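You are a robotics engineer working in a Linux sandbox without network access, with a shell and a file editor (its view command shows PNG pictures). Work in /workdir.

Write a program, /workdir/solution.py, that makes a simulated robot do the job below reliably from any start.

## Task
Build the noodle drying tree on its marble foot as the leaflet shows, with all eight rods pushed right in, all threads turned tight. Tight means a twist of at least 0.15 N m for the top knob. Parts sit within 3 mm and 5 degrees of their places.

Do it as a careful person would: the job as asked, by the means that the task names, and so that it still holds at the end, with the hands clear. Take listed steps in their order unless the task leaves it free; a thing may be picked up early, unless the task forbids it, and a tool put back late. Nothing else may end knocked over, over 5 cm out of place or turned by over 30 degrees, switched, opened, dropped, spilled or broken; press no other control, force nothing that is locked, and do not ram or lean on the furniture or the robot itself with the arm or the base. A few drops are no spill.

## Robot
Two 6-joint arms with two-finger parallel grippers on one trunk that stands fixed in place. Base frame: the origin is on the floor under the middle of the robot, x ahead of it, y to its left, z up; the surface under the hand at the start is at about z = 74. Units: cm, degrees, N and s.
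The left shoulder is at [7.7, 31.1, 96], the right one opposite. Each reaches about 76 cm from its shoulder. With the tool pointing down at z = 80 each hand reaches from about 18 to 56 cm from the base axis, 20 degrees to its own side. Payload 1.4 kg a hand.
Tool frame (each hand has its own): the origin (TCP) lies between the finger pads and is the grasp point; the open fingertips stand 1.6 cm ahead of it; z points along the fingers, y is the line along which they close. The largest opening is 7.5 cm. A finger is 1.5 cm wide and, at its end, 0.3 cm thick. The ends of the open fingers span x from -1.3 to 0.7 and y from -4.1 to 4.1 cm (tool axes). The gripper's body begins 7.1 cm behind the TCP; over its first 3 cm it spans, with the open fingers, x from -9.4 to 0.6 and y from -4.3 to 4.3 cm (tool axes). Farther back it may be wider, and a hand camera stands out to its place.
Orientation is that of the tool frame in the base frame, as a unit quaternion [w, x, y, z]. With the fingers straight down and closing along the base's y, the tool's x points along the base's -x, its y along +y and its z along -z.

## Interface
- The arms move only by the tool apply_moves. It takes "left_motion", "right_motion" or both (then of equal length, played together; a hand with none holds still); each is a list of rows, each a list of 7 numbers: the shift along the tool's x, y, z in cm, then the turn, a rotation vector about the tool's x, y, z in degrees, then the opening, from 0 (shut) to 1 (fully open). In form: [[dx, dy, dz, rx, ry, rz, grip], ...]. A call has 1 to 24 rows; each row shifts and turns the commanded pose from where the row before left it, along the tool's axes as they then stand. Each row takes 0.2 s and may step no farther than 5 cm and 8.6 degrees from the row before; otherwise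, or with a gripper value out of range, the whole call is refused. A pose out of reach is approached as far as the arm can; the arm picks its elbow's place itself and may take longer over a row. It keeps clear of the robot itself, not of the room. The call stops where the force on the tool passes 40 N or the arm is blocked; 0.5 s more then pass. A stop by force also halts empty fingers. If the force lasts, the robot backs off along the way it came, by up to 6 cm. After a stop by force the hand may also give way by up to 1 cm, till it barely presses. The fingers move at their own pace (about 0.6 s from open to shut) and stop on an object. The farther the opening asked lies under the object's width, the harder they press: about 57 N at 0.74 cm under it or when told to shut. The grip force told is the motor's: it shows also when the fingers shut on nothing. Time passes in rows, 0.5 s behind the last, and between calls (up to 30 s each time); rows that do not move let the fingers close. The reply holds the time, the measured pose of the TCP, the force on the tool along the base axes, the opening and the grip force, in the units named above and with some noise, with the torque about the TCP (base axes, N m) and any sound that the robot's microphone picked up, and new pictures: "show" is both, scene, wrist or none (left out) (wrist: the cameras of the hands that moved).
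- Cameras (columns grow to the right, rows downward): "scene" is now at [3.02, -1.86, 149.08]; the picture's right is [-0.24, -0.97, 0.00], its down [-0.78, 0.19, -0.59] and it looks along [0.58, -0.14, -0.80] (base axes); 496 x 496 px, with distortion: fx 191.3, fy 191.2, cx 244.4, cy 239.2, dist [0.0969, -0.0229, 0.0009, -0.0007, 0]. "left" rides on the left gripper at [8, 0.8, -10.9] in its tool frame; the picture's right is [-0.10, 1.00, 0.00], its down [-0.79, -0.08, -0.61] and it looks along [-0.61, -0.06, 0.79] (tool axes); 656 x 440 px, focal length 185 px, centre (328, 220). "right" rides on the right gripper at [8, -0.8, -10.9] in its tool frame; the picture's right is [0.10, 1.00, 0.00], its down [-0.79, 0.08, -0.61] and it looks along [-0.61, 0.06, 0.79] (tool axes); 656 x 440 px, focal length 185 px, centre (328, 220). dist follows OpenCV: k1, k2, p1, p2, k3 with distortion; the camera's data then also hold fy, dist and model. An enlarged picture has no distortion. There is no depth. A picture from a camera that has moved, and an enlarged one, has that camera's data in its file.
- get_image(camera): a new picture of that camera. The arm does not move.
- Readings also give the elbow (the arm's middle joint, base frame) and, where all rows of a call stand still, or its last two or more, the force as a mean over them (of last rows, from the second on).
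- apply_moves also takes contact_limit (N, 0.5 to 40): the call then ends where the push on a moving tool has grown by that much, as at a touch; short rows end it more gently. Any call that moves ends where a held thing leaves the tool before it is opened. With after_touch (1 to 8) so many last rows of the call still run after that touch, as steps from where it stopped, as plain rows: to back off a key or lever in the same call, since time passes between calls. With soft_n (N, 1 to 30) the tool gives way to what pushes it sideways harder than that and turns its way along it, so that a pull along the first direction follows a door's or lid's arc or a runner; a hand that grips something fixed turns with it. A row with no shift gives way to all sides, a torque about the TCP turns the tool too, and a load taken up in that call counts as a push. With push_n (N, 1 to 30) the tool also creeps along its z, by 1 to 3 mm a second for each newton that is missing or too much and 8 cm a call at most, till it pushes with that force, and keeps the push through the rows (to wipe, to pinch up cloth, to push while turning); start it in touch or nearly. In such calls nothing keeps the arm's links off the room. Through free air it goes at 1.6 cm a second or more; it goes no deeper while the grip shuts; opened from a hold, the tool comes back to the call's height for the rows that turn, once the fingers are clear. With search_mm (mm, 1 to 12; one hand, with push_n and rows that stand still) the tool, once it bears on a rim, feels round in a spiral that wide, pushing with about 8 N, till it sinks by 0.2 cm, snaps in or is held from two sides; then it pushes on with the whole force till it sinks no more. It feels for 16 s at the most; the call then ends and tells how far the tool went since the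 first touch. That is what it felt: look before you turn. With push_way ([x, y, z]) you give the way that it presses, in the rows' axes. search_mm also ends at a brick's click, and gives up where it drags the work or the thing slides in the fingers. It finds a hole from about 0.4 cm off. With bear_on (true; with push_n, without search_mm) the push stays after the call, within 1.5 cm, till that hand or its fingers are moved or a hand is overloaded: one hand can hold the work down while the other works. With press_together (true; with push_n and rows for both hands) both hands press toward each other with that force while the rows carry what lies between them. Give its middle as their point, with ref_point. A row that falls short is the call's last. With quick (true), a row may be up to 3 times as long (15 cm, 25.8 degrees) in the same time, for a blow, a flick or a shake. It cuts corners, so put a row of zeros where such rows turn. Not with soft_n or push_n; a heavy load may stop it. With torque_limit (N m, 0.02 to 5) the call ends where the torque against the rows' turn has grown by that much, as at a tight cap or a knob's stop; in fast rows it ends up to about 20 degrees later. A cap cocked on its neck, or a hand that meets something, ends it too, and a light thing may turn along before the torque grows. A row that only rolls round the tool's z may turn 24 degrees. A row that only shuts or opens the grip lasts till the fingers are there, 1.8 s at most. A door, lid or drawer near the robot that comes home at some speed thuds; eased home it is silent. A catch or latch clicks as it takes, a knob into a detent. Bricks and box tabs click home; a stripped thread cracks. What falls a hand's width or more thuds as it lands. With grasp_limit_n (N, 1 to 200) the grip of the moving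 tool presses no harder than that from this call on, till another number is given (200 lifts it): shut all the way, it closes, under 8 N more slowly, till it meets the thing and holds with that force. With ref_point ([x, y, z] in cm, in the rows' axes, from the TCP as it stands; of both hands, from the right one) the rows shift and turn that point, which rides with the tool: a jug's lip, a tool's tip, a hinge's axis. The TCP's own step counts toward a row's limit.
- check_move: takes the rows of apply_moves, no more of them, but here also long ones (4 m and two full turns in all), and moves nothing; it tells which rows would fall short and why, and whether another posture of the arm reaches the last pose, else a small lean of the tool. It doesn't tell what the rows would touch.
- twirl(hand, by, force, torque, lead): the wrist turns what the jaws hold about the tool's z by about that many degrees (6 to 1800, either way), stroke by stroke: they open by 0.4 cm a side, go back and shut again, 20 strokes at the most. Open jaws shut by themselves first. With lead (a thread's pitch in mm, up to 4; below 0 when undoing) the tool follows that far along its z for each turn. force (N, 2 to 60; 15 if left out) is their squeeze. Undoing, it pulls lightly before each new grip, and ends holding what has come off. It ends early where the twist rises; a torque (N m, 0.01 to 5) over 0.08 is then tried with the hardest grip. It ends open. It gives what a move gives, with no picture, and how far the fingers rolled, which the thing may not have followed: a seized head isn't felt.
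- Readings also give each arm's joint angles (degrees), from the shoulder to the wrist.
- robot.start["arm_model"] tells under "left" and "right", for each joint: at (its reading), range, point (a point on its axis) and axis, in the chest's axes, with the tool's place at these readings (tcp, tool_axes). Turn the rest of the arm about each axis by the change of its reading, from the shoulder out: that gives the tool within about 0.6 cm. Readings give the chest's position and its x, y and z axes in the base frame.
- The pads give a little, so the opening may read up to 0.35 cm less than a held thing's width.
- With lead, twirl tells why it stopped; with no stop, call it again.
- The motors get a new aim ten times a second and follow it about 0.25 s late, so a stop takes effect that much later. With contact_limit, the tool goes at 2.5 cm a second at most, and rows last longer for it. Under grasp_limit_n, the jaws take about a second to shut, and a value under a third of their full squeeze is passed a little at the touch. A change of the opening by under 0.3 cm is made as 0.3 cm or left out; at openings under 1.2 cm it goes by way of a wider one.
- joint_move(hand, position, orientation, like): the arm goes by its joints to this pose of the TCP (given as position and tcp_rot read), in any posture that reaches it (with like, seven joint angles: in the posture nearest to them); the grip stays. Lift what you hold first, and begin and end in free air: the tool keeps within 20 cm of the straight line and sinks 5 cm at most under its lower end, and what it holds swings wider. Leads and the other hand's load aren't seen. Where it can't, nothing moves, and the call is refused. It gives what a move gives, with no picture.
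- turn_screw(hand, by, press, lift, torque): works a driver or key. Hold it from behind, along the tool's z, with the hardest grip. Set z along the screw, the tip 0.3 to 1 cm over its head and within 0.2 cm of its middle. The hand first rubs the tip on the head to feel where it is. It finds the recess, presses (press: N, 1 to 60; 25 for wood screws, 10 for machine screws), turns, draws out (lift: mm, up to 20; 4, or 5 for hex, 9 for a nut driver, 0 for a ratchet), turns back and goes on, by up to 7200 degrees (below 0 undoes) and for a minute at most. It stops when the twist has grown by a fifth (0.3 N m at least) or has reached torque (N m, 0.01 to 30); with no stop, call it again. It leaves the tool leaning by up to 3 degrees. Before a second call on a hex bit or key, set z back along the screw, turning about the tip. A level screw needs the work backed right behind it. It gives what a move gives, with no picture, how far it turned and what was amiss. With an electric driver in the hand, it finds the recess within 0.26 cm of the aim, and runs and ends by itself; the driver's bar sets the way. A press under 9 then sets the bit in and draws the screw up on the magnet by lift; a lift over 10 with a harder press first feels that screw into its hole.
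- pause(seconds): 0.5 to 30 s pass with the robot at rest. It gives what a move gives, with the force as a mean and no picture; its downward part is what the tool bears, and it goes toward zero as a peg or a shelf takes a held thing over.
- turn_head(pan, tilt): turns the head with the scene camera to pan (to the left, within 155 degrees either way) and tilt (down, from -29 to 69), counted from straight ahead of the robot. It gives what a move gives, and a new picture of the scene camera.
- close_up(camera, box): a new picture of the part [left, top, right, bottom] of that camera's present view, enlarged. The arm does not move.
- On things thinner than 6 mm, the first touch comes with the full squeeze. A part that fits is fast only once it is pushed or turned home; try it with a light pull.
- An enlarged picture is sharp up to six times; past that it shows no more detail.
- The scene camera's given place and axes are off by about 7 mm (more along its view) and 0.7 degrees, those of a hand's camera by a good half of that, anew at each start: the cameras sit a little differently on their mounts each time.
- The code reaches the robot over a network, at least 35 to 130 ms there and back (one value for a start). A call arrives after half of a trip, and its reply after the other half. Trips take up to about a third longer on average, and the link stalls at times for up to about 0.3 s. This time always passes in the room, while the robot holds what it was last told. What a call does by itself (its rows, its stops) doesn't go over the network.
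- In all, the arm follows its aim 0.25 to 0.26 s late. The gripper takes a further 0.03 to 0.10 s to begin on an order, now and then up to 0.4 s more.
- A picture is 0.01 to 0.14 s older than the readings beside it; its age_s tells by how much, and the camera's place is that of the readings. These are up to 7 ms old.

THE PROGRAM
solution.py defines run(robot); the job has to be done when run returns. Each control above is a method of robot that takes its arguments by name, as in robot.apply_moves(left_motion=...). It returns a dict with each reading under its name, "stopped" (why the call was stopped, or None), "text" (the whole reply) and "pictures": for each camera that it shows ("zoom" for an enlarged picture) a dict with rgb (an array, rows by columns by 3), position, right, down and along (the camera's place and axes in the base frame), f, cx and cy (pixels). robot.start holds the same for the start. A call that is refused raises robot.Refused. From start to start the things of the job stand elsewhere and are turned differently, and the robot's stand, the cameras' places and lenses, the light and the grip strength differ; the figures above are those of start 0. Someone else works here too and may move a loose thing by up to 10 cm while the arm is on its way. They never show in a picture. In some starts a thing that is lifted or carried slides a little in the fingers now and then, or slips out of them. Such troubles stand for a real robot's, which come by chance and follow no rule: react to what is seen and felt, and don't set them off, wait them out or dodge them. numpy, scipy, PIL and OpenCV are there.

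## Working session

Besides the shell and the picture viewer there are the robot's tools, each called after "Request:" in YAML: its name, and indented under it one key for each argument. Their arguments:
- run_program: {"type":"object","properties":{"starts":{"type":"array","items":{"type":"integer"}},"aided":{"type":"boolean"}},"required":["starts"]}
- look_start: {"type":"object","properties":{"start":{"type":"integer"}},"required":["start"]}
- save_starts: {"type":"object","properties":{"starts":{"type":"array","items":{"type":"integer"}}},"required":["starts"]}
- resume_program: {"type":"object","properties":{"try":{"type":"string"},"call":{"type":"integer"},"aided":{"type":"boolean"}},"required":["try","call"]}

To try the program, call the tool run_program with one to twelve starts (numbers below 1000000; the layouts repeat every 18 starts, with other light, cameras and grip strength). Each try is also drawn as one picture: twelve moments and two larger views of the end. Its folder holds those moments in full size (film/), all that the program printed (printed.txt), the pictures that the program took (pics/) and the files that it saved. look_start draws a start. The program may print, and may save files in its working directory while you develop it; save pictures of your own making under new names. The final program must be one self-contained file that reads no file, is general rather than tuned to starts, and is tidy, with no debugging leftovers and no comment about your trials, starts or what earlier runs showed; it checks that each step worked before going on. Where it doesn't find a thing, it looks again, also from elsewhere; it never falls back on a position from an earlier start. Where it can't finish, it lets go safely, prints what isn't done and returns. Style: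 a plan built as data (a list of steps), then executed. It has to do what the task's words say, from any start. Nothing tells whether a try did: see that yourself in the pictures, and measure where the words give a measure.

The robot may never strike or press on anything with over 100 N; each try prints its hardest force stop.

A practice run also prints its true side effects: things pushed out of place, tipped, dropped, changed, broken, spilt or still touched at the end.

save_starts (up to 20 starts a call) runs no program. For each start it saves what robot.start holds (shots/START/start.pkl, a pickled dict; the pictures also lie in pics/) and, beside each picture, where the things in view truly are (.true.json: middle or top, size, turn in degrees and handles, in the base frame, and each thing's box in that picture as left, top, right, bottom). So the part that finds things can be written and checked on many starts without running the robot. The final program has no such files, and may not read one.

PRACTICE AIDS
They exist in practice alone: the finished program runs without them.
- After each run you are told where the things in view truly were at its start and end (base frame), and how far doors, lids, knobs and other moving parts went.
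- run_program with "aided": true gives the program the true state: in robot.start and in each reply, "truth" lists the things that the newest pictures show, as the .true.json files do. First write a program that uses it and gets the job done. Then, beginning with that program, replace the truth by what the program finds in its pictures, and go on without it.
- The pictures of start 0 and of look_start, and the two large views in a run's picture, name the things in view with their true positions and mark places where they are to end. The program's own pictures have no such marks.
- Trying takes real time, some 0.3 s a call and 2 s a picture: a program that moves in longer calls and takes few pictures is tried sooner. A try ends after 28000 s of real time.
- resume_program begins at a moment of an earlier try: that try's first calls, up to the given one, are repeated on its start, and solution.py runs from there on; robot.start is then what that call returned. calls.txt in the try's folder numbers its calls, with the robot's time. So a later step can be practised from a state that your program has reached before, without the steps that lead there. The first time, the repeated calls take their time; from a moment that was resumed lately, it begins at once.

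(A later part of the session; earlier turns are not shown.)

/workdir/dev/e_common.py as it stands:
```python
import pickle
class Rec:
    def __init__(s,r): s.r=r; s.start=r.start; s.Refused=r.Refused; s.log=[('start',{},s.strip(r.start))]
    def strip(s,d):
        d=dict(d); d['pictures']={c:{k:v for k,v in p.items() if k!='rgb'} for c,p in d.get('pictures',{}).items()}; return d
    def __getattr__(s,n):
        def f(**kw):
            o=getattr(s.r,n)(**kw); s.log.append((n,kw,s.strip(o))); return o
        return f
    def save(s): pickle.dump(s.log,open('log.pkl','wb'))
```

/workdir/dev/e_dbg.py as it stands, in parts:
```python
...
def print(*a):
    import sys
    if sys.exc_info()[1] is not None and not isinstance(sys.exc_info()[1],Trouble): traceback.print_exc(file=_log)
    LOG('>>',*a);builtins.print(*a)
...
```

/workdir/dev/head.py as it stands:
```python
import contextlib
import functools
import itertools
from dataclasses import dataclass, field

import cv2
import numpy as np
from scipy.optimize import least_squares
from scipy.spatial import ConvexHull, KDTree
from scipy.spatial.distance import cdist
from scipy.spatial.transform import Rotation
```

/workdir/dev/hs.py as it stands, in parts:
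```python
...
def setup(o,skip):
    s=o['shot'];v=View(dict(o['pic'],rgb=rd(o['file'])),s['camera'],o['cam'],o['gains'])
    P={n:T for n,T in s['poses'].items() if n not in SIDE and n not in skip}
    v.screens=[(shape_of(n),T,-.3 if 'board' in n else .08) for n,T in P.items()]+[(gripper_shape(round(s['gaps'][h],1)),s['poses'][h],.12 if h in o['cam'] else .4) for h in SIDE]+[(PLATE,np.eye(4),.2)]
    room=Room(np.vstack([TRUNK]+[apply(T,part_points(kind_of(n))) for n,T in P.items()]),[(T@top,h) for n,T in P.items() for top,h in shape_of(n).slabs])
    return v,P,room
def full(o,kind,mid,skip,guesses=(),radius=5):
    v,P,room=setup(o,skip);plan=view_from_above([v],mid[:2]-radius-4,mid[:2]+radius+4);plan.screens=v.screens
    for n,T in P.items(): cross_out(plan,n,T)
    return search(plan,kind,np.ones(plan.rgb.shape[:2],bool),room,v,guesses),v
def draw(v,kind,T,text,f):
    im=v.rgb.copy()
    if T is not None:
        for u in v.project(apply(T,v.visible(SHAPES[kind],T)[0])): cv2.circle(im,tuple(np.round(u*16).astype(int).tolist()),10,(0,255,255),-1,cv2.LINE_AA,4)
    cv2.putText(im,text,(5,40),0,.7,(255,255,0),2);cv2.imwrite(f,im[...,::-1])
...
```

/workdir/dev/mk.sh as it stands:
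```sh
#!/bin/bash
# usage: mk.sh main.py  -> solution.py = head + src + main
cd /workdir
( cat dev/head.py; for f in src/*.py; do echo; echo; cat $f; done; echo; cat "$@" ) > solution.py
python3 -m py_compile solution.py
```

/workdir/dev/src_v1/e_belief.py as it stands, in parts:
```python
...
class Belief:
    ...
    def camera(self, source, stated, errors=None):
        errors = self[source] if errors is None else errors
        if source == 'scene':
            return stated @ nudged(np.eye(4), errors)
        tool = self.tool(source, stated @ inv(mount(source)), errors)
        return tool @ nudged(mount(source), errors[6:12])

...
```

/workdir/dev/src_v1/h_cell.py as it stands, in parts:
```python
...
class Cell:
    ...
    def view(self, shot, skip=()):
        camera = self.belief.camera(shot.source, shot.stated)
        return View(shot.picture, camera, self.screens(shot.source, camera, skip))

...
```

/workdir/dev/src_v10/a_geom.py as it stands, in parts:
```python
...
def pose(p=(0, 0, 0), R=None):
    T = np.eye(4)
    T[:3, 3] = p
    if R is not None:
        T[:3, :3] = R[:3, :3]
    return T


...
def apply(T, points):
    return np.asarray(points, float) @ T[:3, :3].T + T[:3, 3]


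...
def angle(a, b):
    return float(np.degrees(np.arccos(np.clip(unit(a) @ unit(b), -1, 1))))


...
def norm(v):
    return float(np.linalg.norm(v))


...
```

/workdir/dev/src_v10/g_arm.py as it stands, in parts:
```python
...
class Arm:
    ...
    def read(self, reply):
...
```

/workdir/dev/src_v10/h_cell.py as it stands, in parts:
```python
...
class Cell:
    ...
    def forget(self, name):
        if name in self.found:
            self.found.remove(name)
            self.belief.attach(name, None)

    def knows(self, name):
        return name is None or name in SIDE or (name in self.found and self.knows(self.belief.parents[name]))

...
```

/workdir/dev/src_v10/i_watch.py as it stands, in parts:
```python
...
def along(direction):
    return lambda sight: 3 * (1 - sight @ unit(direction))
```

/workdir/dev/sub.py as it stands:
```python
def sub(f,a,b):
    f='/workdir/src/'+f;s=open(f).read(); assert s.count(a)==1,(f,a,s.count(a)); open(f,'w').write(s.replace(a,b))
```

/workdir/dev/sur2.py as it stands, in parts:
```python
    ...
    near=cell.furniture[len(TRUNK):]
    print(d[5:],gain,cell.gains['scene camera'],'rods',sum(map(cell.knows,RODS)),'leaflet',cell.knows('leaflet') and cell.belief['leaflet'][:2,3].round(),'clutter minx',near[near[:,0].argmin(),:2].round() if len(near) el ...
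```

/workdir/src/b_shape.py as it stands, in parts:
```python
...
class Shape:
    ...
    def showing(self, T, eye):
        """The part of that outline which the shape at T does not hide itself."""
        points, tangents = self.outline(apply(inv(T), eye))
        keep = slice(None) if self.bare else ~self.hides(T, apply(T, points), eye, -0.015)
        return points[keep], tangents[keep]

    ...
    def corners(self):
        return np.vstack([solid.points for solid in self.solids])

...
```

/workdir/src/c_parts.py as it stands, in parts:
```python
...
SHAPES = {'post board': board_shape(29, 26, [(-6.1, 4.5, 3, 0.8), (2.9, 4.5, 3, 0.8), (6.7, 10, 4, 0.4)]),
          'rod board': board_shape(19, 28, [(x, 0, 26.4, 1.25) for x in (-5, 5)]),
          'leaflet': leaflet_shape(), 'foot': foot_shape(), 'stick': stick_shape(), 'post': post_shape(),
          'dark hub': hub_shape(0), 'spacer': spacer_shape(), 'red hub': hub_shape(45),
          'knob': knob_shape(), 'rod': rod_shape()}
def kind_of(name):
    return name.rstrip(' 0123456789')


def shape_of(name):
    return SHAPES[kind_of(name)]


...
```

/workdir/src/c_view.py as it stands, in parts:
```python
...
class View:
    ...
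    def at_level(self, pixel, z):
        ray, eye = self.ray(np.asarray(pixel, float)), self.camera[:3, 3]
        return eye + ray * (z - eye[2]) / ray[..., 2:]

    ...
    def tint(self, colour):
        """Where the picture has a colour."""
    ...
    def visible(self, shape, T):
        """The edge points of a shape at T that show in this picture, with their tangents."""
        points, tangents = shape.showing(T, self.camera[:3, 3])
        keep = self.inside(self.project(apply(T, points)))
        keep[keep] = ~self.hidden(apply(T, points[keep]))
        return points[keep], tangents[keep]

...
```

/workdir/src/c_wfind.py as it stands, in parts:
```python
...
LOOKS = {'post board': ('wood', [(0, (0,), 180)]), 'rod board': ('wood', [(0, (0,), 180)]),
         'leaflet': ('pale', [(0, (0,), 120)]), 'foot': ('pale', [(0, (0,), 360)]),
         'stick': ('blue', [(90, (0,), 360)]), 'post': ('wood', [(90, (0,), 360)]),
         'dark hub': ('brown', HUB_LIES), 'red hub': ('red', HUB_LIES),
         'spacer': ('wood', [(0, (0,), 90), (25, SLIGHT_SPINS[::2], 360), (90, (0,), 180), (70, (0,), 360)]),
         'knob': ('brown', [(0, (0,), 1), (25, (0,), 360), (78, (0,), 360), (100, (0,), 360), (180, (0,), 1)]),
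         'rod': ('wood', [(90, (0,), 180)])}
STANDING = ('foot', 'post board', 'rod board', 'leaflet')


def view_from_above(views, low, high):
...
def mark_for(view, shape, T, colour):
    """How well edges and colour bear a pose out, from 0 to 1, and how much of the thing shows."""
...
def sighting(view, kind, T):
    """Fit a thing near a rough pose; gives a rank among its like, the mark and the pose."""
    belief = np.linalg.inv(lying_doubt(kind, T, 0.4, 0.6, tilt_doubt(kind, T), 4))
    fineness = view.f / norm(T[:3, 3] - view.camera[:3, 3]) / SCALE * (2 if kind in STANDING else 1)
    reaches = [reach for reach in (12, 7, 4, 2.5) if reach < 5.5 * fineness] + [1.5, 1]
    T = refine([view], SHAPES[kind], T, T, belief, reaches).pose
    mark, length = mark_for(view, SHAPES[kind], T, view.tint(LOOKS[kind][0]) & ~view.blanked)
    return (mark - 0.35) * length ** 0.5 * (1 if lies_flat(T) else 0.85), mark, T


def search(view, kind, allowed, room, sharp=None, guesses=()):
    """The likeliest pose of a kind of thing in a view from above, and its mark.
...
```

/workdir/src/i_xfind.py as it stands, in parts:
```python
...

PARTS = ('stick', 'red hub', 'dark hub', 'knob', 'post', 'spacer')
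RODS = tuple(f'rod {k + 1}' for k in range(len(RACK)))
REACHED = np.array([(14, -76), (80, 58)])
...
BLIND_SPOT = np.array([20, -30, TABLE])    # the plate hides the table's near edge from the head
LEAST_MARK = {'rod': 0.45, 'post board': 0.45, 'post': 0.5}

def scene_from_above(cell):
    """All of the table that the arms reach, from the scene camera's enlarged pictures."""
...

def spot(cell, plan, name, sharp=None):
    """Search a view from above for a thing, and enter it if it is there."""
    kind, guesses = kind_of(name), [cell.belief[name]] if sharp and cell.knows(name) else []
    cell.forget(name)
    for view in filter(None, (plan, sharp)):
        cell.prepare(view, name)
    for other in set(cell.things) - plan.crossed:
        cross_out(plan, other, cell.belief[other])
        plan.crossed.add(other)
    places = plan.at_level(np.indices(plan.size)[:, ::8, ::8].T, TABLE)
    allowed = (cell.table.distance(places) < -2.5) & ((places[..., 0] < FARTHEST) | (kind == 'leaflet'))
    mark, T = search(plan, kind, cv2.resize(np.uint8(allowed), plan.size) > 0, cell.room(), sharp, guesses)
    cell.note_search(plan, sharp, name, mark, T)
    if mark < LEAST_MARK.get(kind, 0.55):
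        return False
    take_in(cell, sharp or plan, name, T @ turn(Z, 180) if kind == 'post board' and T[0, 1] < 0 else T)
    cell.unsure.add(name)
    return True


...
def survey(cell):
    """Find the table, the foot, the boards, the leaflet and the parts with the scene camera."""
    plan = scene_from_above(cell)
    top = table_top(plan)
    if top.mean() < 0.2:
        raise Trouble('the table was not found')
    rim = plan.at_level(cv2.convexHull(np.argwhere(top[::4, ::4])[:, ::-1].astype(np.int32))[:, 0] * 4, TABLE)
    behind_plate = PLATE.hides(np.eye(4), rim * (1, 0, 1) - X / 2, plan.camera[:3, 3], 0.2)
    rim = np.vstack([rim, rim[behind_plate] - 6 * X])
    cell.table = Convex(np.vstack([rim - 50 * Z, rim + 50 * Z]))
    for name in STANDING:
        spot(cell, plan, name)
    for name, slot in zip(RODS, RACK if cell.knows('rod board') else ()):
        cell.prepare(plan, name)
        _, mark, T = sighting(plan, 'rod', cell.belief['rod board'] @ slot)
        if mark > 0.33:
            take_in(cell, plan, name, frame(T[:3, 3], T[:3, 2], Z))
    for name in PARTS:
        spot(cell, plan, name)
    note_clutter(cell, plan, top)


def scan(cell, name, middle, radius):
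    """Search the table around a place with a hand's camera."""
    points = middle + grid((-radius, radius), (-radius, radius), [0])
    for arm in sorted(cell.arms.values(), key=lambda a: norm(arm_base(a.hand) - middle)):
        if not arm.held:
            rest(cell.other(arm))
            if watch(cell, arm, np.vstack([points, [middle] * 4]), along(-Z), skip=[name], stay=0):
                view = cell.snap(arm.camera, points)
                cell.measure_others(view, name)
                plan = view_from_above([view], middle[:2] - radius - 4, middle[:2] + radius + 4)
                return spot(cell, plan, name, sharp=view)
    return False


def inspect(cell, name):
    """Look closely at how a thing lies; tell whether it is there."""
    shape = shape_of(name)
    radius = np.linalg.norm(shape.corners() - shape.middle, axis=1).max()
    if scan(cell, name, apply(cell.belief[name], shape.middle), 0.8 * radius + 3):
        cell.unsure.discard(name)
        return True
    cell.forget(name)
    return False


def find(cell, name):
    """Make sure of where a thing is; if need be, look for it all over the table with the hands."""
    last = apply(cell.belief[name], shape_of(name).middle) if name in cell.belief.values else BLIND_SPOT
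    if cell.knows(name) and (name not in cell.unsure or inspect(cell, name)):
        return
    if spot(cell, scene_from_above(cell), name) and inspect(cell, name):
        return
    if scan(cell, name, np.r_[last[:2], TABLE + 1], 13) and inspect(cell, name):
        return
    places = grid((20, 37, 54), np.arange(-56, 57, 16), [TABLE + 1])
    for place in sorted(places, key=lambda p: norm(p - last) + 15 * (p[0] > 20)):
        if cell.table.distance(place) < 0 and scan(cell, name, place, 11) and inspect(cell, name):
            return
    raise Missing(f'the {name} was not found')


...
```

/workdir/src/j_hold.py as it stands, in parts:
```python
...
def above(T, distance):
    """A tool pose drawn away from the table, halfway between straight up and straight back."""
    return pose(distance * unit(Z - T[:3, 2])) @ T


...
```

View /tmp/a.png

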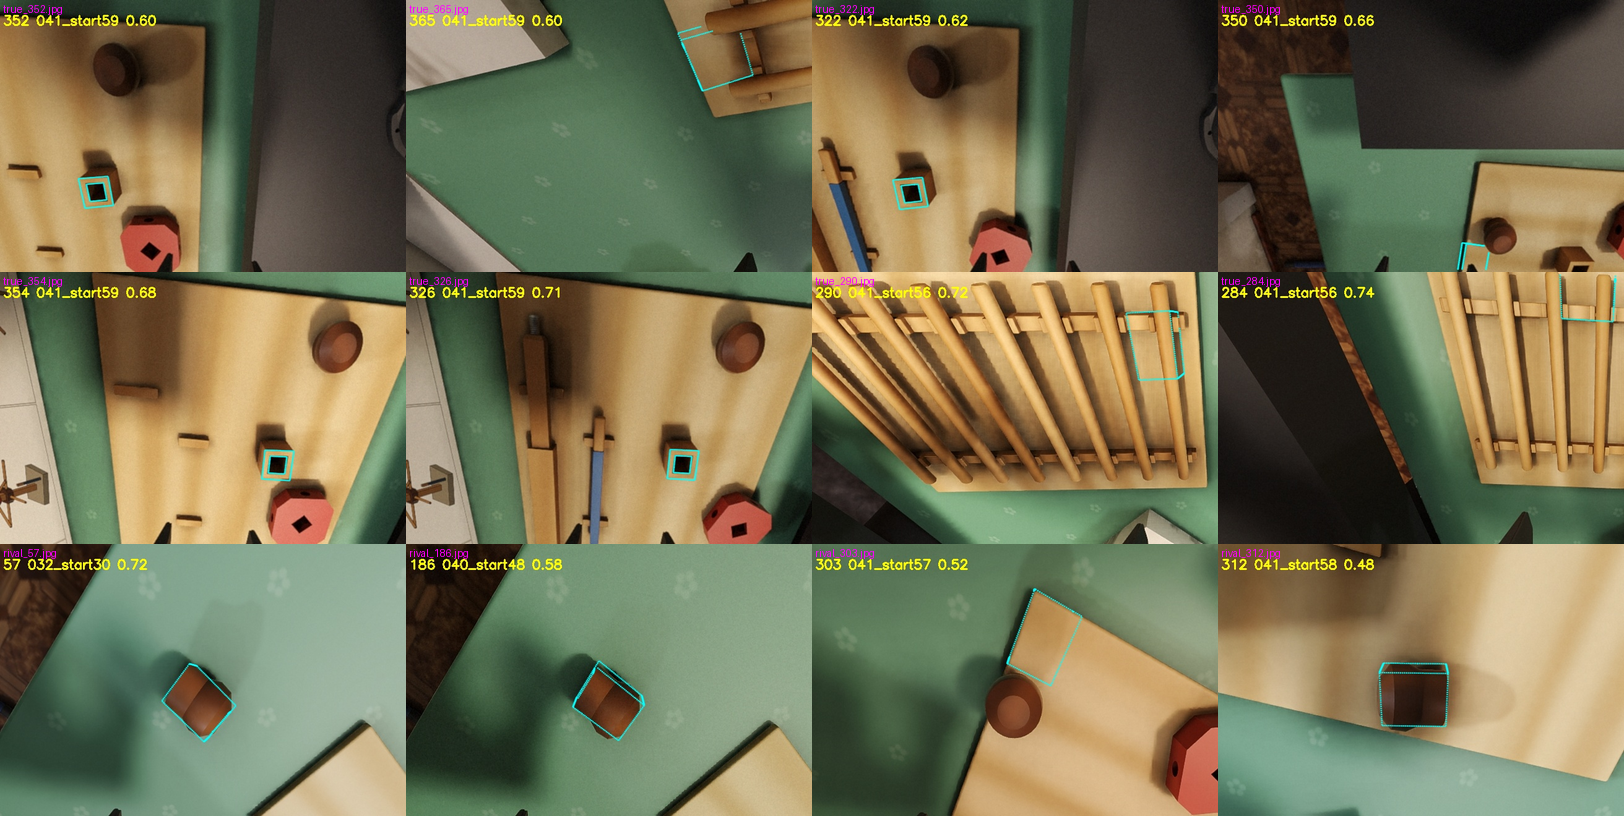

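```bash
cd /workdir; python - <<'E'
exec(open('/workdir/dev/sub.py').read())
sub('c_wfind.py','''    mark, length = mark_for(view, SHAPES[kind], T, view.tint(LOOKS[kind][0]) & ~view.blanked)
''','''    mark, length = mark_for(view, SHAPES[kind], T, view.tint(LOOKS[kind][0]) & ~view.blanked)
    if kind in LOOK_ALIKES:    # a few edges of so small a thing are matched by much else
        mark *= (len(view.visible(SHAPES[kind], T)[0]) / len(SHAPES[kind].showing(T, view.camera[:3, 3])[0])) ** 0.5
''')
sub('c_wfind.py',"STANDING = ('foot', 'post board', 'rod board', 'leaflet')\n","STANDING = ('foot', 'post board', 'rod board', 'leaflet')\nLOOK_ALIKES = ('knob', 'spacer')\n")
E
cat > /tmp/neg.py <<'E'
exec(open('/workdir/dev/hs.py').read().split("if __name__=='__main__':\n    mode")[0])
for i,o in enumerate(C):
    if o['name']=='spacer' and o['run'].endswith(('start56','start59')):
        v,P,room=setup(o,['spacer']);c=v.at_level(v.size/2,75)
        r=float(np.clip(norm(v.at_level(v.size*(.5,.9),75)-c),5,12))
        (m,T),v=full(o,'spacer',c,['spacer'],radius=r)
        draw(v,'spacer',T,f'{i} {o["run"][14:]} {m:.2f}',f'/tmp/hs/neg_{i}.jpg')
        print(i,o['run'][-2:],o['call'],f"{o['mark']:.2f} -> {m:.2f}",*(() if T is None else (apply(T,SHAPES['spacer'].middle),round(angle(T[:3,2],Z)))),flush=True)
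E
time OMP_NUM_THREADS=1 python /tmp/neg.py | awk '$6>0.45 || $4>0.5'
```

```text
283 56 94 0.42 -> 0.52 [ 43.4  -30.64  77.26] 75
284 56 97 0.67 -> 0.67 [26.   34.   76.65] 90
290 56 115 0.67 -> 0.40 [37.36 34.05 77.94] 28
291 56 117 0.51 -> 0.37 [39.74 34.86 76.89] 90
293 56 121 0.17 -> 0.46 [23.92 64.59 75.78] 76
295 56 125 0.37 -> 0.46 [41.76 31.24 76.49] 70
316 59 43 0.61 -> 0.92 [ 20.9  -30.32  76.98] 1
317 59 59 0.53 -> 0.90 [ 23.65 -24.08  76.75] 0
318 59 78 0.63 -> 0.90 [ 23.7  -24.01  76.74] 0
319 59 92 0.21 -> 0.89 [ 29.97 -22.63  76.8 ] 1
320 59 111 0.31 -> 0.84 [ 30.07 -22.61  76.88] 1
321 59 115 0.43 -> 0.82 [ 29.85 -23.05  76.85] 1
322 59 119 0.73 -> 0.79 [ 30.   -22.69  76.53] 1
323 59 121 0.29 -> 0.87 [ 29.97 -22.63  76.76] 0
325 59 125 0.52 -> 0.50 [ 28.47 -33.61  76.39] 90
326 59 127 0.81 -> 0.85 [ 30.   -22.7   76.61] 1
327 59 129 0.31 -> 0.88 [ 29.98 -22.61  76.87] 1
330 59 137 0.58 -> 0.59 [ 41.69 -34.44  76.63] 89
331 59 139 0.48 -> 0.49 [ 43.95 -34.48  75.92] 91
334 59 145 0.38 -> 0.47 [ 43.72 -33.96  76.53] 90
339 59 158 0.55 -> 0.51 [43.34 30.11 75.93] 70
347 59 308 0.24 -> 0.86 [ 29.85 -22.7   76.91] 1
350 59 314 0.67 -> 0.52 [ 20.94 -33.2   76.45] 90
352 59 319 0.72 -> 0.78 [ 30.04 -22.71  76.59] 0
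353 59 321 0.32 -> 0.85 [ 29.9  -22.66  76.89] 2
354 59 323 0.78 -> 0.80 [ 29.7  -22.7   76.59] 1
355 59 325 0.25 -> 0.89 [ 29.95 -22.65  76.89] 1
360 59 336 0.35 -> 0.48 [43.85 -8.12 76.43] 91
365 59 349 0.57 -> 0.51 [43.27 29.98 75.84] 69
366 59 351 0.52 -> 0.43 [37.68 33.31 76.74] 92
370 59 359 0.04 -> 0.48 [ 7.83 61.04 75.51] 1
real	4m16.095s
user	4m9.838s
sys	0m1.494s
```

```bash
cd /workdir; python - <<'E'
exec(open('/workdir/dev/sub.py').read())
sub('i_xfind.py','''def spot(cell, plan, name, sharp=None):
    """Search a view from above for a thing, and enter it if it is there."""
    kind, guesses = kind_of(name), [cell.belief[name]] if sharp and cell.knows(name) else []
    cell.forget(name)
''','''def seek(cell, plan, name, sharp=None, guesses=()):
    """Search a view from above for a thing, apart from where others are; gives a mark and a pose."""
    kind = kind_of(name)
    cell.forget(name)
''')
sub('i_xfind.py','''    mark, T = search(plan, kind, cv2.resize(np.uint8(allowed), plan.size) > 0, cell.room(), sharp, guesses)
    cell.note_search''','''    return search(plan, kind, cv2.resize(np.uint8(allowed), plan.size) > 0, cell.room(), sharp, guesses)


def spot(cell, plan, name, sharp=None, guesses=()):
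    """Enter a thing if it shows in a view from above."""
    kind, (mark, T) = kind_of(name), seek(cell, plan, name, sharp, guesses)
    cell.note_search''')
sub('i_xfind.py','''    for name in PARTS:
        spot(cell, plan, name)
    note''','''    for name in UNMISTAKABLE:
        spot(cell, plan, name)
    for name in sorted(LOOK_ALIKES, key=lambda name: -seek(cell, plan, name)[0]):
        spot(cell, plan, name)
    note''')
sub('i_xfind.py',"PARTS = ('stick', 'red hub', 'dark hub', 'knob', 'post', 'spacer')\n","UNMISTAKABLE = ('stick', 'red hub', 'dark hub', 'post')\nPARTS = UNMISTAKABLE + LOOK_ALIKES\n")
sub('i_xfind.py',"'post': 0.5}","'post': 0.5, 'spacer': 0.62}")
sub('i_xfind.py',"def scan(cell, name, middle, radius):","def scan(cell, name, middle, radius, sight=-Z, guesses=()):")
sub('i_xfind.py',"along(-Z), skip=[name], stay=0)","along(sight), skip=[name], stay=0)")
sub('i_xfind.py',"return spot(cell, plan, name, sharp=view)","return spot(cell, plan, name, view, guesses)")
sub('i_xfind.py','''    """Look closely at how a thing lies; tell whether it is there."""
    shape = shape_of(name)
    radius = np.linalg.norm(shape.corners() - shape.middle, axis=1).max()
    if scan(cell, name, apply(cell.belief[name], shape.middle), 0.8 * radius + 3):
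        cell.unsure.discard(name)
        return True
''','''    """Look closely at how a thing lies, if need be also from the side; tell whether it is there."""
    shape, guess = shape_of(name), cell.belief[name]
    middle, radius = apply(guess, shape.middle), np.linalg.norm(shape.corners() - shape.middle, axis=1).max()
    for sight in (-Z, Y * np.sign(middle[1]) - Z):
        if scan(cell, name, middle, 0.8 * radius + 3, sight, [guess]):
            cell.unsure.discard(name)
            return True
''')
sub('i_xfind.py','''        return
    if spot(cell, scene_from_above(cell), name) and inspect(cell, name):
''','''        return
    for other in LOOK_ALIKES if name in LOOK_ALIKES else ():
        if cell.knows(other) and other in cell.unsure:
            inspect(cell, other)
    if spot(cell, scene_from_above(cell), name) and inspect(cell, name):
''')
E
grep -n "spot(\|scan(\|inspect(\|PARTS" src/*.py | grep -v i_xfind
time OMP_NUM_THREADS=1 python dev/hs.py rival spacer knob; cat /tmp/m1.txt
```

```text
src/k_skills.py:110:    others = [other for other in PARTS + RODS if other != name and cell.knows(other) and not cell.belief.parents[other]]
src/k_skills.py:121:    names = [name for name in PARTS + RODS if kind_of(name) == kind and not cell.belief.parents.get(name)]
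src/k_skills.py:123:        if cell.knows(name) and name in cell.unsure and inspect(cell, name):
src/n_steps.py:93:                spot(cell, scene_from_above(cell), trouble.name)
src/n_steps.py:102:    for name in PARTS:
rival spacer 65 median 0.47 0.70#326(1.3,89) 0.66#112(0.6,179) 0.66#308(0.2,171) 0.65#30(0.5,109) 0.63#316(0.1,66) 0.58#245(1.0,106) 0.57#129(0.2,107) 0.57#354(0.8,23) 0.56#196(0.9,106) 0.56#257(0.5,105) | off:
  rod 112 L0 s n7 at [41.   0.5 74.5] tilt 90 hd 34 foot [49. -7.] moves 0 the rod 3 lies where it cannot be taken [] 10s
rod ok 28 of 29 moved 5 of 5 relays 13 cpu 375
stick ok 29 of 29 moved 14 of 14 relays 17 cpu 284
  knob 102 L0 s n0 at [58.9 -5.9 75.6] tilt 82 hd -169 foot [49. -7.] moves 0 the knob lies where it cannot be taken [] 3s
  knob 109 L9 s n0 at [ 44.5 -38.8  76.7] tilt 180 hd -71 foot [48. -9.] moves 0 the knob lies where it cannot be taken [] 9s
knob ok 25 of 27 moved 18 of 18 relays 1 cpu 65
  spacer 117 L10 m n0 at [ 18.3 -19.3  75.7] tilt 0 hd 49 foot [30. -7.] moves 0 the spacer lies where it cannot be taken [] 2s
spacer ok 24 of 25 moved 14 of 15 relays 0 cpu 49
red hub ok 25 of 25 moved 10 of 10 relays 1 cpu 56
post ok 25 of 25 moved 9 of 9 relays 5 cpu 100
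dark hub ok 27 of 27 moved 17 of 17 relays 3 cpu 78
real	2m21.126s
user	2m18.284s
sys	0m0.527s
```

```bash
cd /workdir; ps aux | grep "dev/" | grep -v grep | head -3; sed -i "s/,bad,flush=True)/,bad,'K %.2f S %.2f P %.2f'%(marks['knob'],marks['spacer'],marks['post']),flush=True)/" dev/sur2.py
export OMP_NUM_THREADS=1
(timeout 560 python dev/sur2.py 0 runs/041_start{56,59,37,44,49,43,52,53,54} > /tmp/s1.txt 2>&1 &) ; timeout 560 python dev/sur2.py 0 runs/041_start{55,57,58} runs/040_start{38,39,40,45,46,48} > /tmp/s2.txt 2>&1; sleep 5; cat /tmp/s1.txt /tmp/s2.txt | sed 's/\[1\. 1\. 1\.\]//' | cut -c1-200
```

```text
agent     1046  0.0  0.0   5872  3312 ?        Ss   01:45   0:00 bash /dev/fd/3
agent     7136  0.0  0.0   5872  3048 ?        S    09:19   0:00 bash /dev/fd/3
agent     7137  0.0  0.0   5612  2560 ?        S    09:19   0:00 bash /dev/fd/3
041_start56  [1.02 1.   1.07] rods 8 leaflet [ 58. -30.] clutter minx [71. 32.] [] K 0.70 S 0.88 P 0.72
041_start59  [1.05 1.   1.05] rods 8 leaflet [ 53. -21.] clutter minx None [] K 0.71 S 0.84 P 0.70
041_start37  [1.05 1.   1.  ] rods 8 leaflet [ 58. -47.] clutter minx None [] K 0.85 S 0.91 P 0.70
041_start44  [1.   1.03 1.  ] rods 8 leaflet [ 68. -38.] clutter minx None [] K 0.82 S 0.86 P 0.68
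041_start55  [1.   1.04 1.03] rods 8 leaflet [ 57. -46.] clutter minx None [] K 0.86 S 0.85 P 0.71
041_start57  [1.01 1.02 1.  ] rods 8 leaflet [ 55. -43.] clutter minx [70. -8.] [] K 0.83 S 0.88 P 0.75
041_start58  [1.16 1.   1.  ] rods 8 leaflet [ 63. -31.] clutter minx None [] K 0.79 S 0.95 P 0.72
040_start38  [1.02 1.   1.03] rods 8 leaflet [ 57. -31.] clutter minx None [] K 0.67 S 0.88 P 0.74
Traceback (most recent call last):
  File "/workdir/dev/sur2.py", line 10, in <module>
    cell,truth=do_survey(d);bad=[]
               ~~~~~~~~~^^^
  File "<string>", line 25, in do_survey
  File "<string>", line 11, in load_survey
FileNotFoundError: [Errno 2] No such file or directory: 'runs/040_start39/log.pkl'
```

```bash
cd /workdir; export OMP_NUM_THREADS=1; timeout 570 python dev/sur2.py 3 runs/040_start{45,46,48} runs/036_start{24,40,41} runs/032_start{27,29,30} runs/041_start{56,59} runs/040_start38 > /tmp/s2.txt 2>&1; cat /tmp/s1.txt /tmp/s2.txt | sed 's/\[1\. 1\. 1\.\]//' | cut -c1-200
```

```text
041_start56  [1.02 1.   1.07] rods 8 leaflet [ 58. -30.] clutter minx [71. 32.] [] K 0.70 S 0.88 P 0.72
041_start59  [1.05 1.   1.05] rods 8 leaflet [ 53. -21.] clutter minx None [] K 0.71 S 0.84 P 0.70
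041_start37  [1.05 1.   1.  ] rods 8 leaflet [ 58. -47.] clutter minx None [] K 0.85 S 0.91 P 0.70
041_start44  [1.   1.03 1.  ] rods 8 leaflet [ 68. -38.] clutter minx None [] K 0.82 S 0.86 P 0.68
041_start49  [1.   1.01 1.01] rods 8 leaflet [ 56. -32.] clutter minx None [] K 0.73 S 0.88 P 0.76
041_start43  [1.14 1.06 1.  ] rods 8 leaflet [ 56. -42.] clutter minx [68. 20.] [] K 0.71 S 0.94 P 0.76
041_start52  [1.   1.05 1.02] rods 8 leaflet [ 53. -40.] clutter minx [69. 36.] ['spacer missing 0.00'] K 0.68 S 0.00 P 0.70
041_start53  [1.06 1.05 1.  ] rods 8 leaflet [ 62. -47.] clutter minx None [] K 0.81 S 0.93 P 0.70
041_start54  [1.   1.04 1.07] rods 8 leaflet [ 66. -38.] clutter minx None [] K 0.74 S 0.96 P 0.67
040_start45 [1.1  1.11 1.14] [1.   1.05 1.03] rods 8 leaflet [ 68. -45.] clutter minx None [] K 0.86 S 0.97 P 0.73
040_start46 [1.31 1.37 1.25] [1.12 1.   1.04] rods 8 leaflet [ 58. -41.] clutter minx [69. 17.] [] K 0.89 S 0.91 P 0.73
040_start48 [0.98 0.98 1.03] [1.04 1.05 1.  ] rods 8 leaflet [ 67. -37.] clutter minx None [] K 0.87 S 0.87 P 0.70
036_start24 [1.21 1.15 1.18] [1.   1.04 1.13] rods 8 leaflet [ 68. -33.] clutter minx None [] K 0.85 S 0.89 P 0.71
036_start40 [1.31 1.2  1.26] [1.06 1.   1.01] rods 8 leaflet [ 63. -31.] clutter minx None [] K 0.67 S 0.95 P 0.68
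036_start41 [1.   0.97 1.06] [1.08 1.01 1.  ] rods 8 leaflet [ 53. -21.] clutter minx None [] K 0.70 S 0.83 P 0.77
032_start27 [0.97 1.01 0.92] [1.07 1.   1.07] rods 8 leaflet [ 66. -47.] clutter minx [52. 47.] [] K 0.86 S 0.97 P 0.72
032_start29 [1.12 1.17 1.1 ] [1.13 1.   1.05] rods 8 leaflet [ 63. -43.] clutter minx None [] K 0.80 S 0.87 P 0.67
032_start30 [1.47 1.26 1.3 ] [1.   1.08 1.05] rods 0 leaflet [ 67. -39.] clutter minx [52. 17.] ['rod board-?'] K 0.91 S 0.80 P 0.71
041_start56 [1.   0.91 0.88] [1.   1.09 1.19] rods 8 leaflet [ 58. -30.] clutter minx [71. 30.] [] K 0.69 S 0.87 P 0.72
041_start59 [0.9  0.85 0.9 ] [1.   1.02 1.01] rods 8 leaflet [ 53. -21.] clutter minx None [] K 0.71 S 0.84 P 0.69
040_start38 [0.98 1.06 0.96] [1.11 1.   1.14] rods 8 leaflet [ 57. -31.] clutter minx None [] K 0.67 S 0.88 P 0.74
```

```bash
cd /workdir; cat src/j_hold.py src/k_skills.py
```

```text
# ---------------------------------------------------------------- ways to hold a part

@dataclass(frozen=True)
class Holding:
    """How a kind of part may be held: lean from its axis, height on it, depth short of the TCP."""
    width: float
    leans: tuple
    heights: tuple
    depths: tuple
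    turns: int = 4
    length: float = 0.0    # given where either end may be up
    skews: tuple = (0,)    # degrees by which the fingers may be askew of its faces as they shut
    ends: tuple = ()       # further heights, good enough only for moving it about

    @functools.cache
    def twins(self, flips=True):
        """The moves that leave the part looking the same."""
        twins = [turn(Z, 360 * k / self.turns) for k in range(self.turns)]
        if self.length and flips:
            twins += [S @ shift(z=self.length) @ turn(Y, 180) for S in twins]
        return twins


UPRIGHT_LEANS = (35, 25, 15, 45, 55, 65, 80, 95, 110, 125, 0, -15, -30, -45, -60, -75, -90, -110)
LONG_LEANS = (65, 58, 75, 85, 95, 105, 120, -60, -80, -100, -120)
SKEWS = (0, -7, 7, -13, 13)
HUB_HOLDING = Holding(6.0, (35, 25, 15, 45, 55, 70, 90, 0, -15, -30), (1.7,), (0.2, 0.6, 1.0), length=HUB_HEIGHT)
HOLDING = {
    'stick': Holding(1.0, LONG_LEANS, (8, 7, 9.5, 11), (0.7, 1.0, 1.3), skews=SKEWS, ends=(1.4, 3, 5, 12.8)),
    'post': Holding(2.4, LONG_LEANS, (9, 8, 10.5, 12, 13.5), (0.7, 1.0, 1.3), skews=SKEWS, ends=(4, 6)),
    'dark hub': HUB_HOLDING, 'red hub': HUB_HOLDING,
    'spacer': Holding(2.6, UPRIGHT_LEANS[:-2], (2.0,), (0.2, 0.6, 1.0), length=SPACER_HEIGHT),
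    'knob': Holding(3.25, UPRIGHT_LEANS, (2.1,), (0.0, 0.4, 0.8), turns=24),
    'rod': Holding(1.0, (75, 60, 90, 105, 118, 130, -75, -60, -95), (7.5, 6, 9.5, 5), (0.7, 1.25),
                   turns=24, length=ROD_LENGTH, ends=(1.2, 3)),
}
HOVER, RETREAT = 5.0, 3.5


def above(T, distance):
    """A tool pose drawn away from the table, halfway between straight up and straight back."""
    return pose(distance * unit(Z - T[:3, 2])) @ T


def drawn_back(T, seat):
    """A tool pose drawn back from a part in its seat, but never toward what bears the part."""
    way, axis = -T[:3, 2], seat[:3, 2]
    return pose(RETREAT * unit(way - min(0, way @ axis) * axis)) @ T


def gap_for(name):
    return min(OPEN, HOLDING[kind_of(name)].width + 1.6)


@functools.cache
def grasps_of(kind, anyhow):
    """Tool poses in a part's frame, each with a cost; the first of each list is liked best.

    With anyhow, those are given too that are good enough only for moving the part about.
    """
    holding, grasps = HOLDING[kind], []
    palm = gripper_shape(OPEN).solids[-2:] + CAMERA_SOLIDS
    proper = list(itertools.product(holding.leans, holding.heights, holding.depths))
    makeshift = itertools.product(range(-150, 151, 15), holding.heights + holding.ends, (*holding.depths[-1:], 1.45))
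    for lean, height, depth in dict.fromkeys([*proper, *makeshift] if anyhow else proper):
        cost = min(abs(lean - holding.leans[0]) / 60, 0.9) + abs(height - holding.heights[0]) / 8
        cost += (lean, height, depth) not in proper
        grasp = shift(z=height) @ aimed((0, 0, 0), 0, lean) @ shift(z=-depth)
        if min(solid.distance(apply(inv(grasp), part_points(kind))).min() for solid in palm) > 0.3:
            grasps.append((cost + abs(depth - holding.depths[0]) / 2, grasp))
    return grasps


class Reach:
    """What the ways of handling one part cost one arm, with the other arm out of the way."""

    def __init__(self, cell, arm, name, moved=None):
        self.arm, self.name, self.holding = arm, name, HOLDING[kind_of(name)]
        self.body = Body(arm.hand, gap_for(name), at_work=True)
        self.room = cell.room(moved={name: None, **(moved or {})})
        self.eye = mount(arm.hand)[:3, 3]
        self.tried = [grasp for hand, grasp in cell.tried.get(name, ()) if hand == arm.hand]

    def cheapest(self, choices, limit=np.inf):
        """Of (cost, tool poses, label) choices, the one that costs least, as (cost, label)."""
        priced = []
        for cost, poses, label in choices:
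            spare = self.arm.spare(poses[0])
            spare = min(spare, *map(self.arm.spare, poses[1:])) if spare > 2 else spare
            if spare > 2:
                priced.append((cost + 2.5 * np.exp(-(spare - 2) / 7), poses, label))
        best = (limit, None)
        for cost, poses, label in sorted(priced, key=lambda c: c[0]):
            if cost < best[0]:
                clearance = self.body.clearances([joints_for(self.arm.hand, T) for T in poses], self.room).min()
                cost += 2.5 * np.exp(-(clearance - 0.5) / 0.7) if clearance > 0.5 else np.inf
                best = (cost, label) if cost < best[0] else best
        return best if best[1] is not None else (np.inf, None)

    def taking(self, place, grasp, limit=np.inf):
        """The best twin and skew for taking the part at a place, or setting it down there, with a grasp."""
        ways = itertools.product(self.holding.twins(), self.holding.skews)
        poses = [(place @ S @ turn(Z, skew) @ grasp, S, skew) for S, skew in ways]
        choices = [(2 * abs(T[2, 1]) + abs(skew) / 20 + 3 * self.is_blind(T), [T, above(T, HOVER)], (S, skew))
                   for T, S, skew in poses if T[2, 2] < 0.1 and abs(T[2, 1]) < 0.45]
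        return self.cheapest(choices, limit)

    def is_blind(self, T):
        """Whether the robot's plate comes between the hand's camera and the grasp point on the way to T."""
        eye = apply(T, self.eye) + 2 * Z
        return eye[0] < PLATE.solids[0].high[0] and PLATE.solids[0].hides(T[None, :3, 3] - Z, eye, 0.5)[0]

    def fitting(self, seat, stroke, grasp):
        """The best twin for fitting the part so held into its seat, and for drawing the hand back."""
        lift = pose((stroke + 2.5) * seat[:3, 2])
        poses = [(seat @ S @ grasp, S) for S in self.holding.twins(flips=False)]
        return self.cheapest([(0.0, [lift @ T, T, drawn_back(T, seat)], S) for T, S in poses])

    def grasps(self, price, anyhow=False):
        """The grasps for which a price is finite, with that added to their cost; those tried before cost more."""
        priced = [(cost + price(grasp)[0] + 0.8 * sum(angle(grasp[:3, 2], old[:3, 2]) < 8 for old in self.tried), grasp)
                  for cost, grasp in grasps_of(kind_of(self.name), anyhow)]
        return sorted((g for g in priced if np.isfinite(g[0])), key=lambda g: g[0])

    def choose(self, place, grasps):
        """Of some priced grasps, the one that best suits a place as well."""
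        best = Choice(np.inf)
        for cost, grasp in grasps:
            taking, way = self.taking(place, grasp, best.cost - cost) if cost < best.cost else (np.inf, None)
            if way:
                best = Choice(cost + taking, self.arm, self.name, place @ way[0], way[1], grasp)
        return best


@dataclass(order=True)
class Choice:
    """An arm, the pose of a part on the table, and the skew and grasp with which it is held there."""
    cost: float
    arm: Arm = field(default=None, compare=False)
    name: str = field(default=None, compare=False)
    place: np.ndarray = field(default=None, compare=False)
    skew: float = field(default=0.0, compare=False)
    grasp: np.ndarray = field(default=None, compare=False)


class Errand:
    """The grasps with which a kind of part can go into a seat, supposing that some things have moved."""

    def __init__(self, cell, name, seat, stroke, moved=None):
        self.cell, self.moved = cell, moved
        reaches = [Reach(cell, arm, name, moved) for arm in cell.arms.values()]
        self.grasps = {reach.arm: reach.grasps(functools.partial(reach.fitting, seat, stroke)) for reach in reaches}

    def choose(self, name, place):
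        return min(Reach(self.cell, arm, name, self.moved).choose(place, grasps) for arm, grasps in self.grasps.items())


def resting_turns(kind):
    """The ways in which a kind of part may be set down."""
    upright = [] if kind in ('stick', 'post', 'rod') else [0] if kind == 'knob' else [0, 30, 60]
    lying = [] if 'hub' in kind else range(0, 180 if HOLDING[kind].length else 360, 30)
    tilt = 81.5 if kind == 'knob' else 90
    return [rot(Z * way) for way in upright] + [rot(Z * way) @ rot(Y * tilt) for way in lying]


def free_places(cell, name, near):
    """Poses in which a part may be set down, well clear of all else; its rests and those near a point come first."""
    kind, room = kind_of(name), cell.room(moved={name: None})
    shape, things, kept = SHAPES[kind], KDTree(room.points[:, :2]), []
    board, rests = RESTS.get(kind, (None, ()))
    if rests and cell.knows(board):
        others = KDTree(cell.room(moved={name: None, board: None}).points)
        places = sorted((cell.belief[board] @ rest for rest in rests), key=lambda T: norm(T[:3, 3] - near))
        yield from (T for T in places if others.query(apply(T, part_points(kind)))[0].min() > 1.6)

    def is_free(T):
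        points = apply(T, part_points(kind))
        for top, halves in room.slabs:
            beside = (np.abs(apply(inv(top), points)[:, :2]) - halves).max(axis=1)
            if beside.min() < 1.5 and (beside.max() > -1.5 or min(halves) < 9):
                return False
        return cell.table.distance(points).max() < -6.5 and things.query(points[:, :2])[0].min() > 3.5

    for spot_at in sorted(grid(np.arange(24, 57, 2.0), np.arange(-50, 51, 2.0), [TABLE]), key=lambda p: norm(p - near)):
        if all(norm(spot_at - other) > 6 for other in kept):
            places = list(filter(is_free, (pose(spot_at, R) @ pose(-shape.middle) for R in resting_turns(kind))))
            kept += [spot_at] * bool(places)
            yield from (shift(z=-room.drop(apply(T, shape.corners()))) @ T for T in places)
# ---------------------------------------------------------------- taking parts and setting them down

def rename_axes(belief, name, T):
    """Describe a symmetric part by T, another of its equal frames."""
    slot, before = belief.slots[name], belief.values[name]
    belief.values[name] = before @ inv(belief[name]) @ T
    change = np.eye(len(belief.cov))
    change[slot, slot] = lever(belief.values[name][:3, 3] - before[:3, 3])
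    belief.cov = change @ belief.cov @ change.T


def close_on(arm, name, squeeze=200):
    """Shut the fingers, and make sure that they hold the part."""
    arm.set_gap(0, grasp_limit_n=squeeze)
    width = HOLDING[kind_of(name)].width
    if not width - 0.5 < arm.gap < width + 0.25:
        arm.set_gap(gap_for(name))
        arm.glide(arm.tool @ shift(z=-RETREAT))
        text = f'the fingers missed the {name}'
        raise Trouble(text) if arm.belief.parents[name] else Lost(name, text)


def grip_part(arm, name):
    """Shut the fingers on a part; the pads centre it and square it to themselves."""
    close_on(arm, name)
    belief, arm.held = arm.belief, name
    belief.attach(name, arm.hand)
    belief.loosen(name, doubt((0.08, 0.3, 0.08), (3, 1, 3), arm.tool))
    grip = arm.grip
    along_part = -grip[:3, 3] @ grip[:3, 2]
    axis = grip[:3, 2] * (1, 0, 1)
    side = grip[:3, 0] if HOLDING[kind_of(name)].turns > 4 else np.cross(Y, axis) * np.sign(grip[1, 1])
    squared = frame(apply(grip, (0, 0, along_part)) * (1, 0, 1), axis, side) @ shift(z=-along_part)
    carry = lever(arm.tool[:3, 3] - belief[name][:3, 3])
    information = carry.T @ firmness((np.inf, 0.02, np.inf), (0.3, np.inf, 0.3), arm.tool) @ carry
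    belief.relate(name, arm.hand, arm.tool @ squared, information)


def take(cell, choice):
    """Pick a part up in the chosen way."""
    belief, arm, name, grasp = cell.belief, choice.arm, choice.name, turn(Z, choice.skew) @ choice.grasp
    cell.tried.setdefault(name, []).append((arm.hand, grasp))
    rename_axes(belief, name, choice.place)
    rest(cell.other(arm))
    arm.opening = gap_for(name) / OPEN
    for go, height in ((arm.travel, HOVER), (arm.glide, 2.0)):
        go(above(belief[name] @ grasp, height))
        if not cell.look(arm.camera, name, least=0.5) and cell.in_sight(arm.camera, name, 0.4):
            belief.loosen(name, lying_doubt(kind_of(name), belief[name], 0.7, 0.2, 1.5, 4))
            if not cell.look(arm.camera, name, least=0.6):
                raise Lost(name, f'the {name} is not where it was')
    arm.settle(above(belief[name] @ grasp, 2.0), within=0.15)
    arm.glide(belief[name] @ grasp, step=1.0)
    grip_part(arm, name)
    belief.loosen(name, doubt(0, (0, 0, 0.6 * choice.skew), belief[name]))
    arm.glide(above(arm.tool, HOVER))


def set_down(cell, choice):
    """Put the held part on the table in the chosen way."""
    arm, place = choice.arm, choice.place @ turn(Z, choice.skew)
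    rest(cell.other(arm))
    arm.travel(above(place @ inv(arm.grip), HOVER))
    arm.glide(shift(z=0.6) @ place @ inv(arm.grip))
    arm.glide(shift(z=-0.15) @ place @ inv(arm.grip), step=0.15)
    name = arm.release(None)
    arm.set_gap(gap_for(name))
    arm.glide(above(arm.tool, HOVER))
    cell.unsure.add(name)


def put_away(cell, arm):
    """Set the held part down where that is easy; the longer the search, the less is asked."""
    reach, best = Reach(cell, arm, arm.held), Choice(np.inf)
    for k, place in enumerate(free_places(cell, arm.held, arm.tool[:3, 3])):
        best = min(best, reach.choose(place, [(0, inv(arm.grip))]))
        if best.cost < k / 20:
            break
    if best.arm is None:
        raise Trouble(f'there is no place to set the {arm.held} down')
    set_down(cell, best)


def relay(cell, name, price):
    """Move a part to a free place for which a price is low; tell whether there was a way to."""
    reaches = [Reach(cell, arm, name) for arm in cell.arms.values()]
    here, best = cell.belief[name], (np.inf, None)
    grasps = [reach.grasps(functools.partial(reach.taking, here), anyhow=True)[:60] for reach in reaches]
    for k, place in enumerate(free_places(cell, name, here[:3, 3]) if any(grasps) else ()):
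        first = min(reach.choose(place, some) for reach, some in zip(reaches, grasps))
        if first.cost < best[0]:
            best = min(best, (first.cost + price(place), first), key=lambda b: b[0])
        if best[0] < 3 + k / 20:
            break
    if first := best[1]:
        take(cell, Reach(cell, first.arm, name).choose(here, [(0, first.grasp)]))
        set_down(cell, first)
    return bool(first)


def rearrange(cell, name, errand):
    """Lay a part so that it suits an errand; if it is hemmed in, move the nearest other part away first."""
    own = KDTree(apply(cell.belief[name], part_points(kind_of(name))))

    def distance(other, place):
        return own.query(apply(place, part_points(kind_of(other))))[0].min()

    if relay(cell, name, lambda place: errand.choose(name, place).cost):
        return
    others = [other for other in PARTS + RODS if other != name and cell.knows(other) and not cell.belief.parents[other]]
    for gap, other in sorted((distance(other, cell.belief[other]), other) for other in others):
        if gap < 10:
            find(cell, other)
            if relay(cell, other, lambda place: 0 if distance(other, place) > 12 else np.inf):
                return
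    raise Missing(f'the {name} lies where it cannot be taken')


def loose_parts(cell, kind):
    """The parts of a kind that may be taken next, made sure of; one that has strayed comes first."""
    names = [name for name in PARTS + RODS if kind_of(name) == kind and not cell.belief.parents.get(name)]
    for name in names:
        if cell.knows(name) and name in cell.unsure and inspect(cell, name):
            return [name]
    if not any(map(cell.knows, names)):
        find(cell, names[0])
    return list(filter(cell.knows, names))


def way_to_take(cell, kind, seat, stroke, moved=None):
    """Choose a part and a grasp that will serve to fit it, laying things out anew where there is none."""
    for arm in cell.arms.values():
        if arm.held:
            put_away(cell, arm)
    for _ in range(4):
        names = loose_parts(cell, kind)
        errand = Errand(cell, names[0], seat(), stroke, moved)
        choices = [errand.choose(name, cell.belief[name]) for name in names]
        if min(choices).arm:
            return min(choices, key=lambda c: c.cost - 0.02 * norm(c.place[:3, 3] - arm_base('right')) if c.arm else np.inf)
        rearrange(cell, names[0], errand)
    raise Missing(f'the {kind} could not be taken so that it fits')
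```

```bash
cd /workdir; grep -m3 "search.*spacer" runs/041_start52/dbg.txt; ps aux | grep "dev/.*py" | grep -v grep; cp -r src dev/src_v11; dev/mk.sh dev/e_common.py dev/e_dbg.py
```

```text
 search27 c25 scene spacer mark 0.00 [ 16.28 -48.38  75.55] tilt 1
 search34 c62 scene spacer mark 0.00 [ 13.84 -42.59  75.65] tilt 0
 search40 c65 left  spacer mark 0.86 [ 17.75 -24.33  75.24] tilt 90
```

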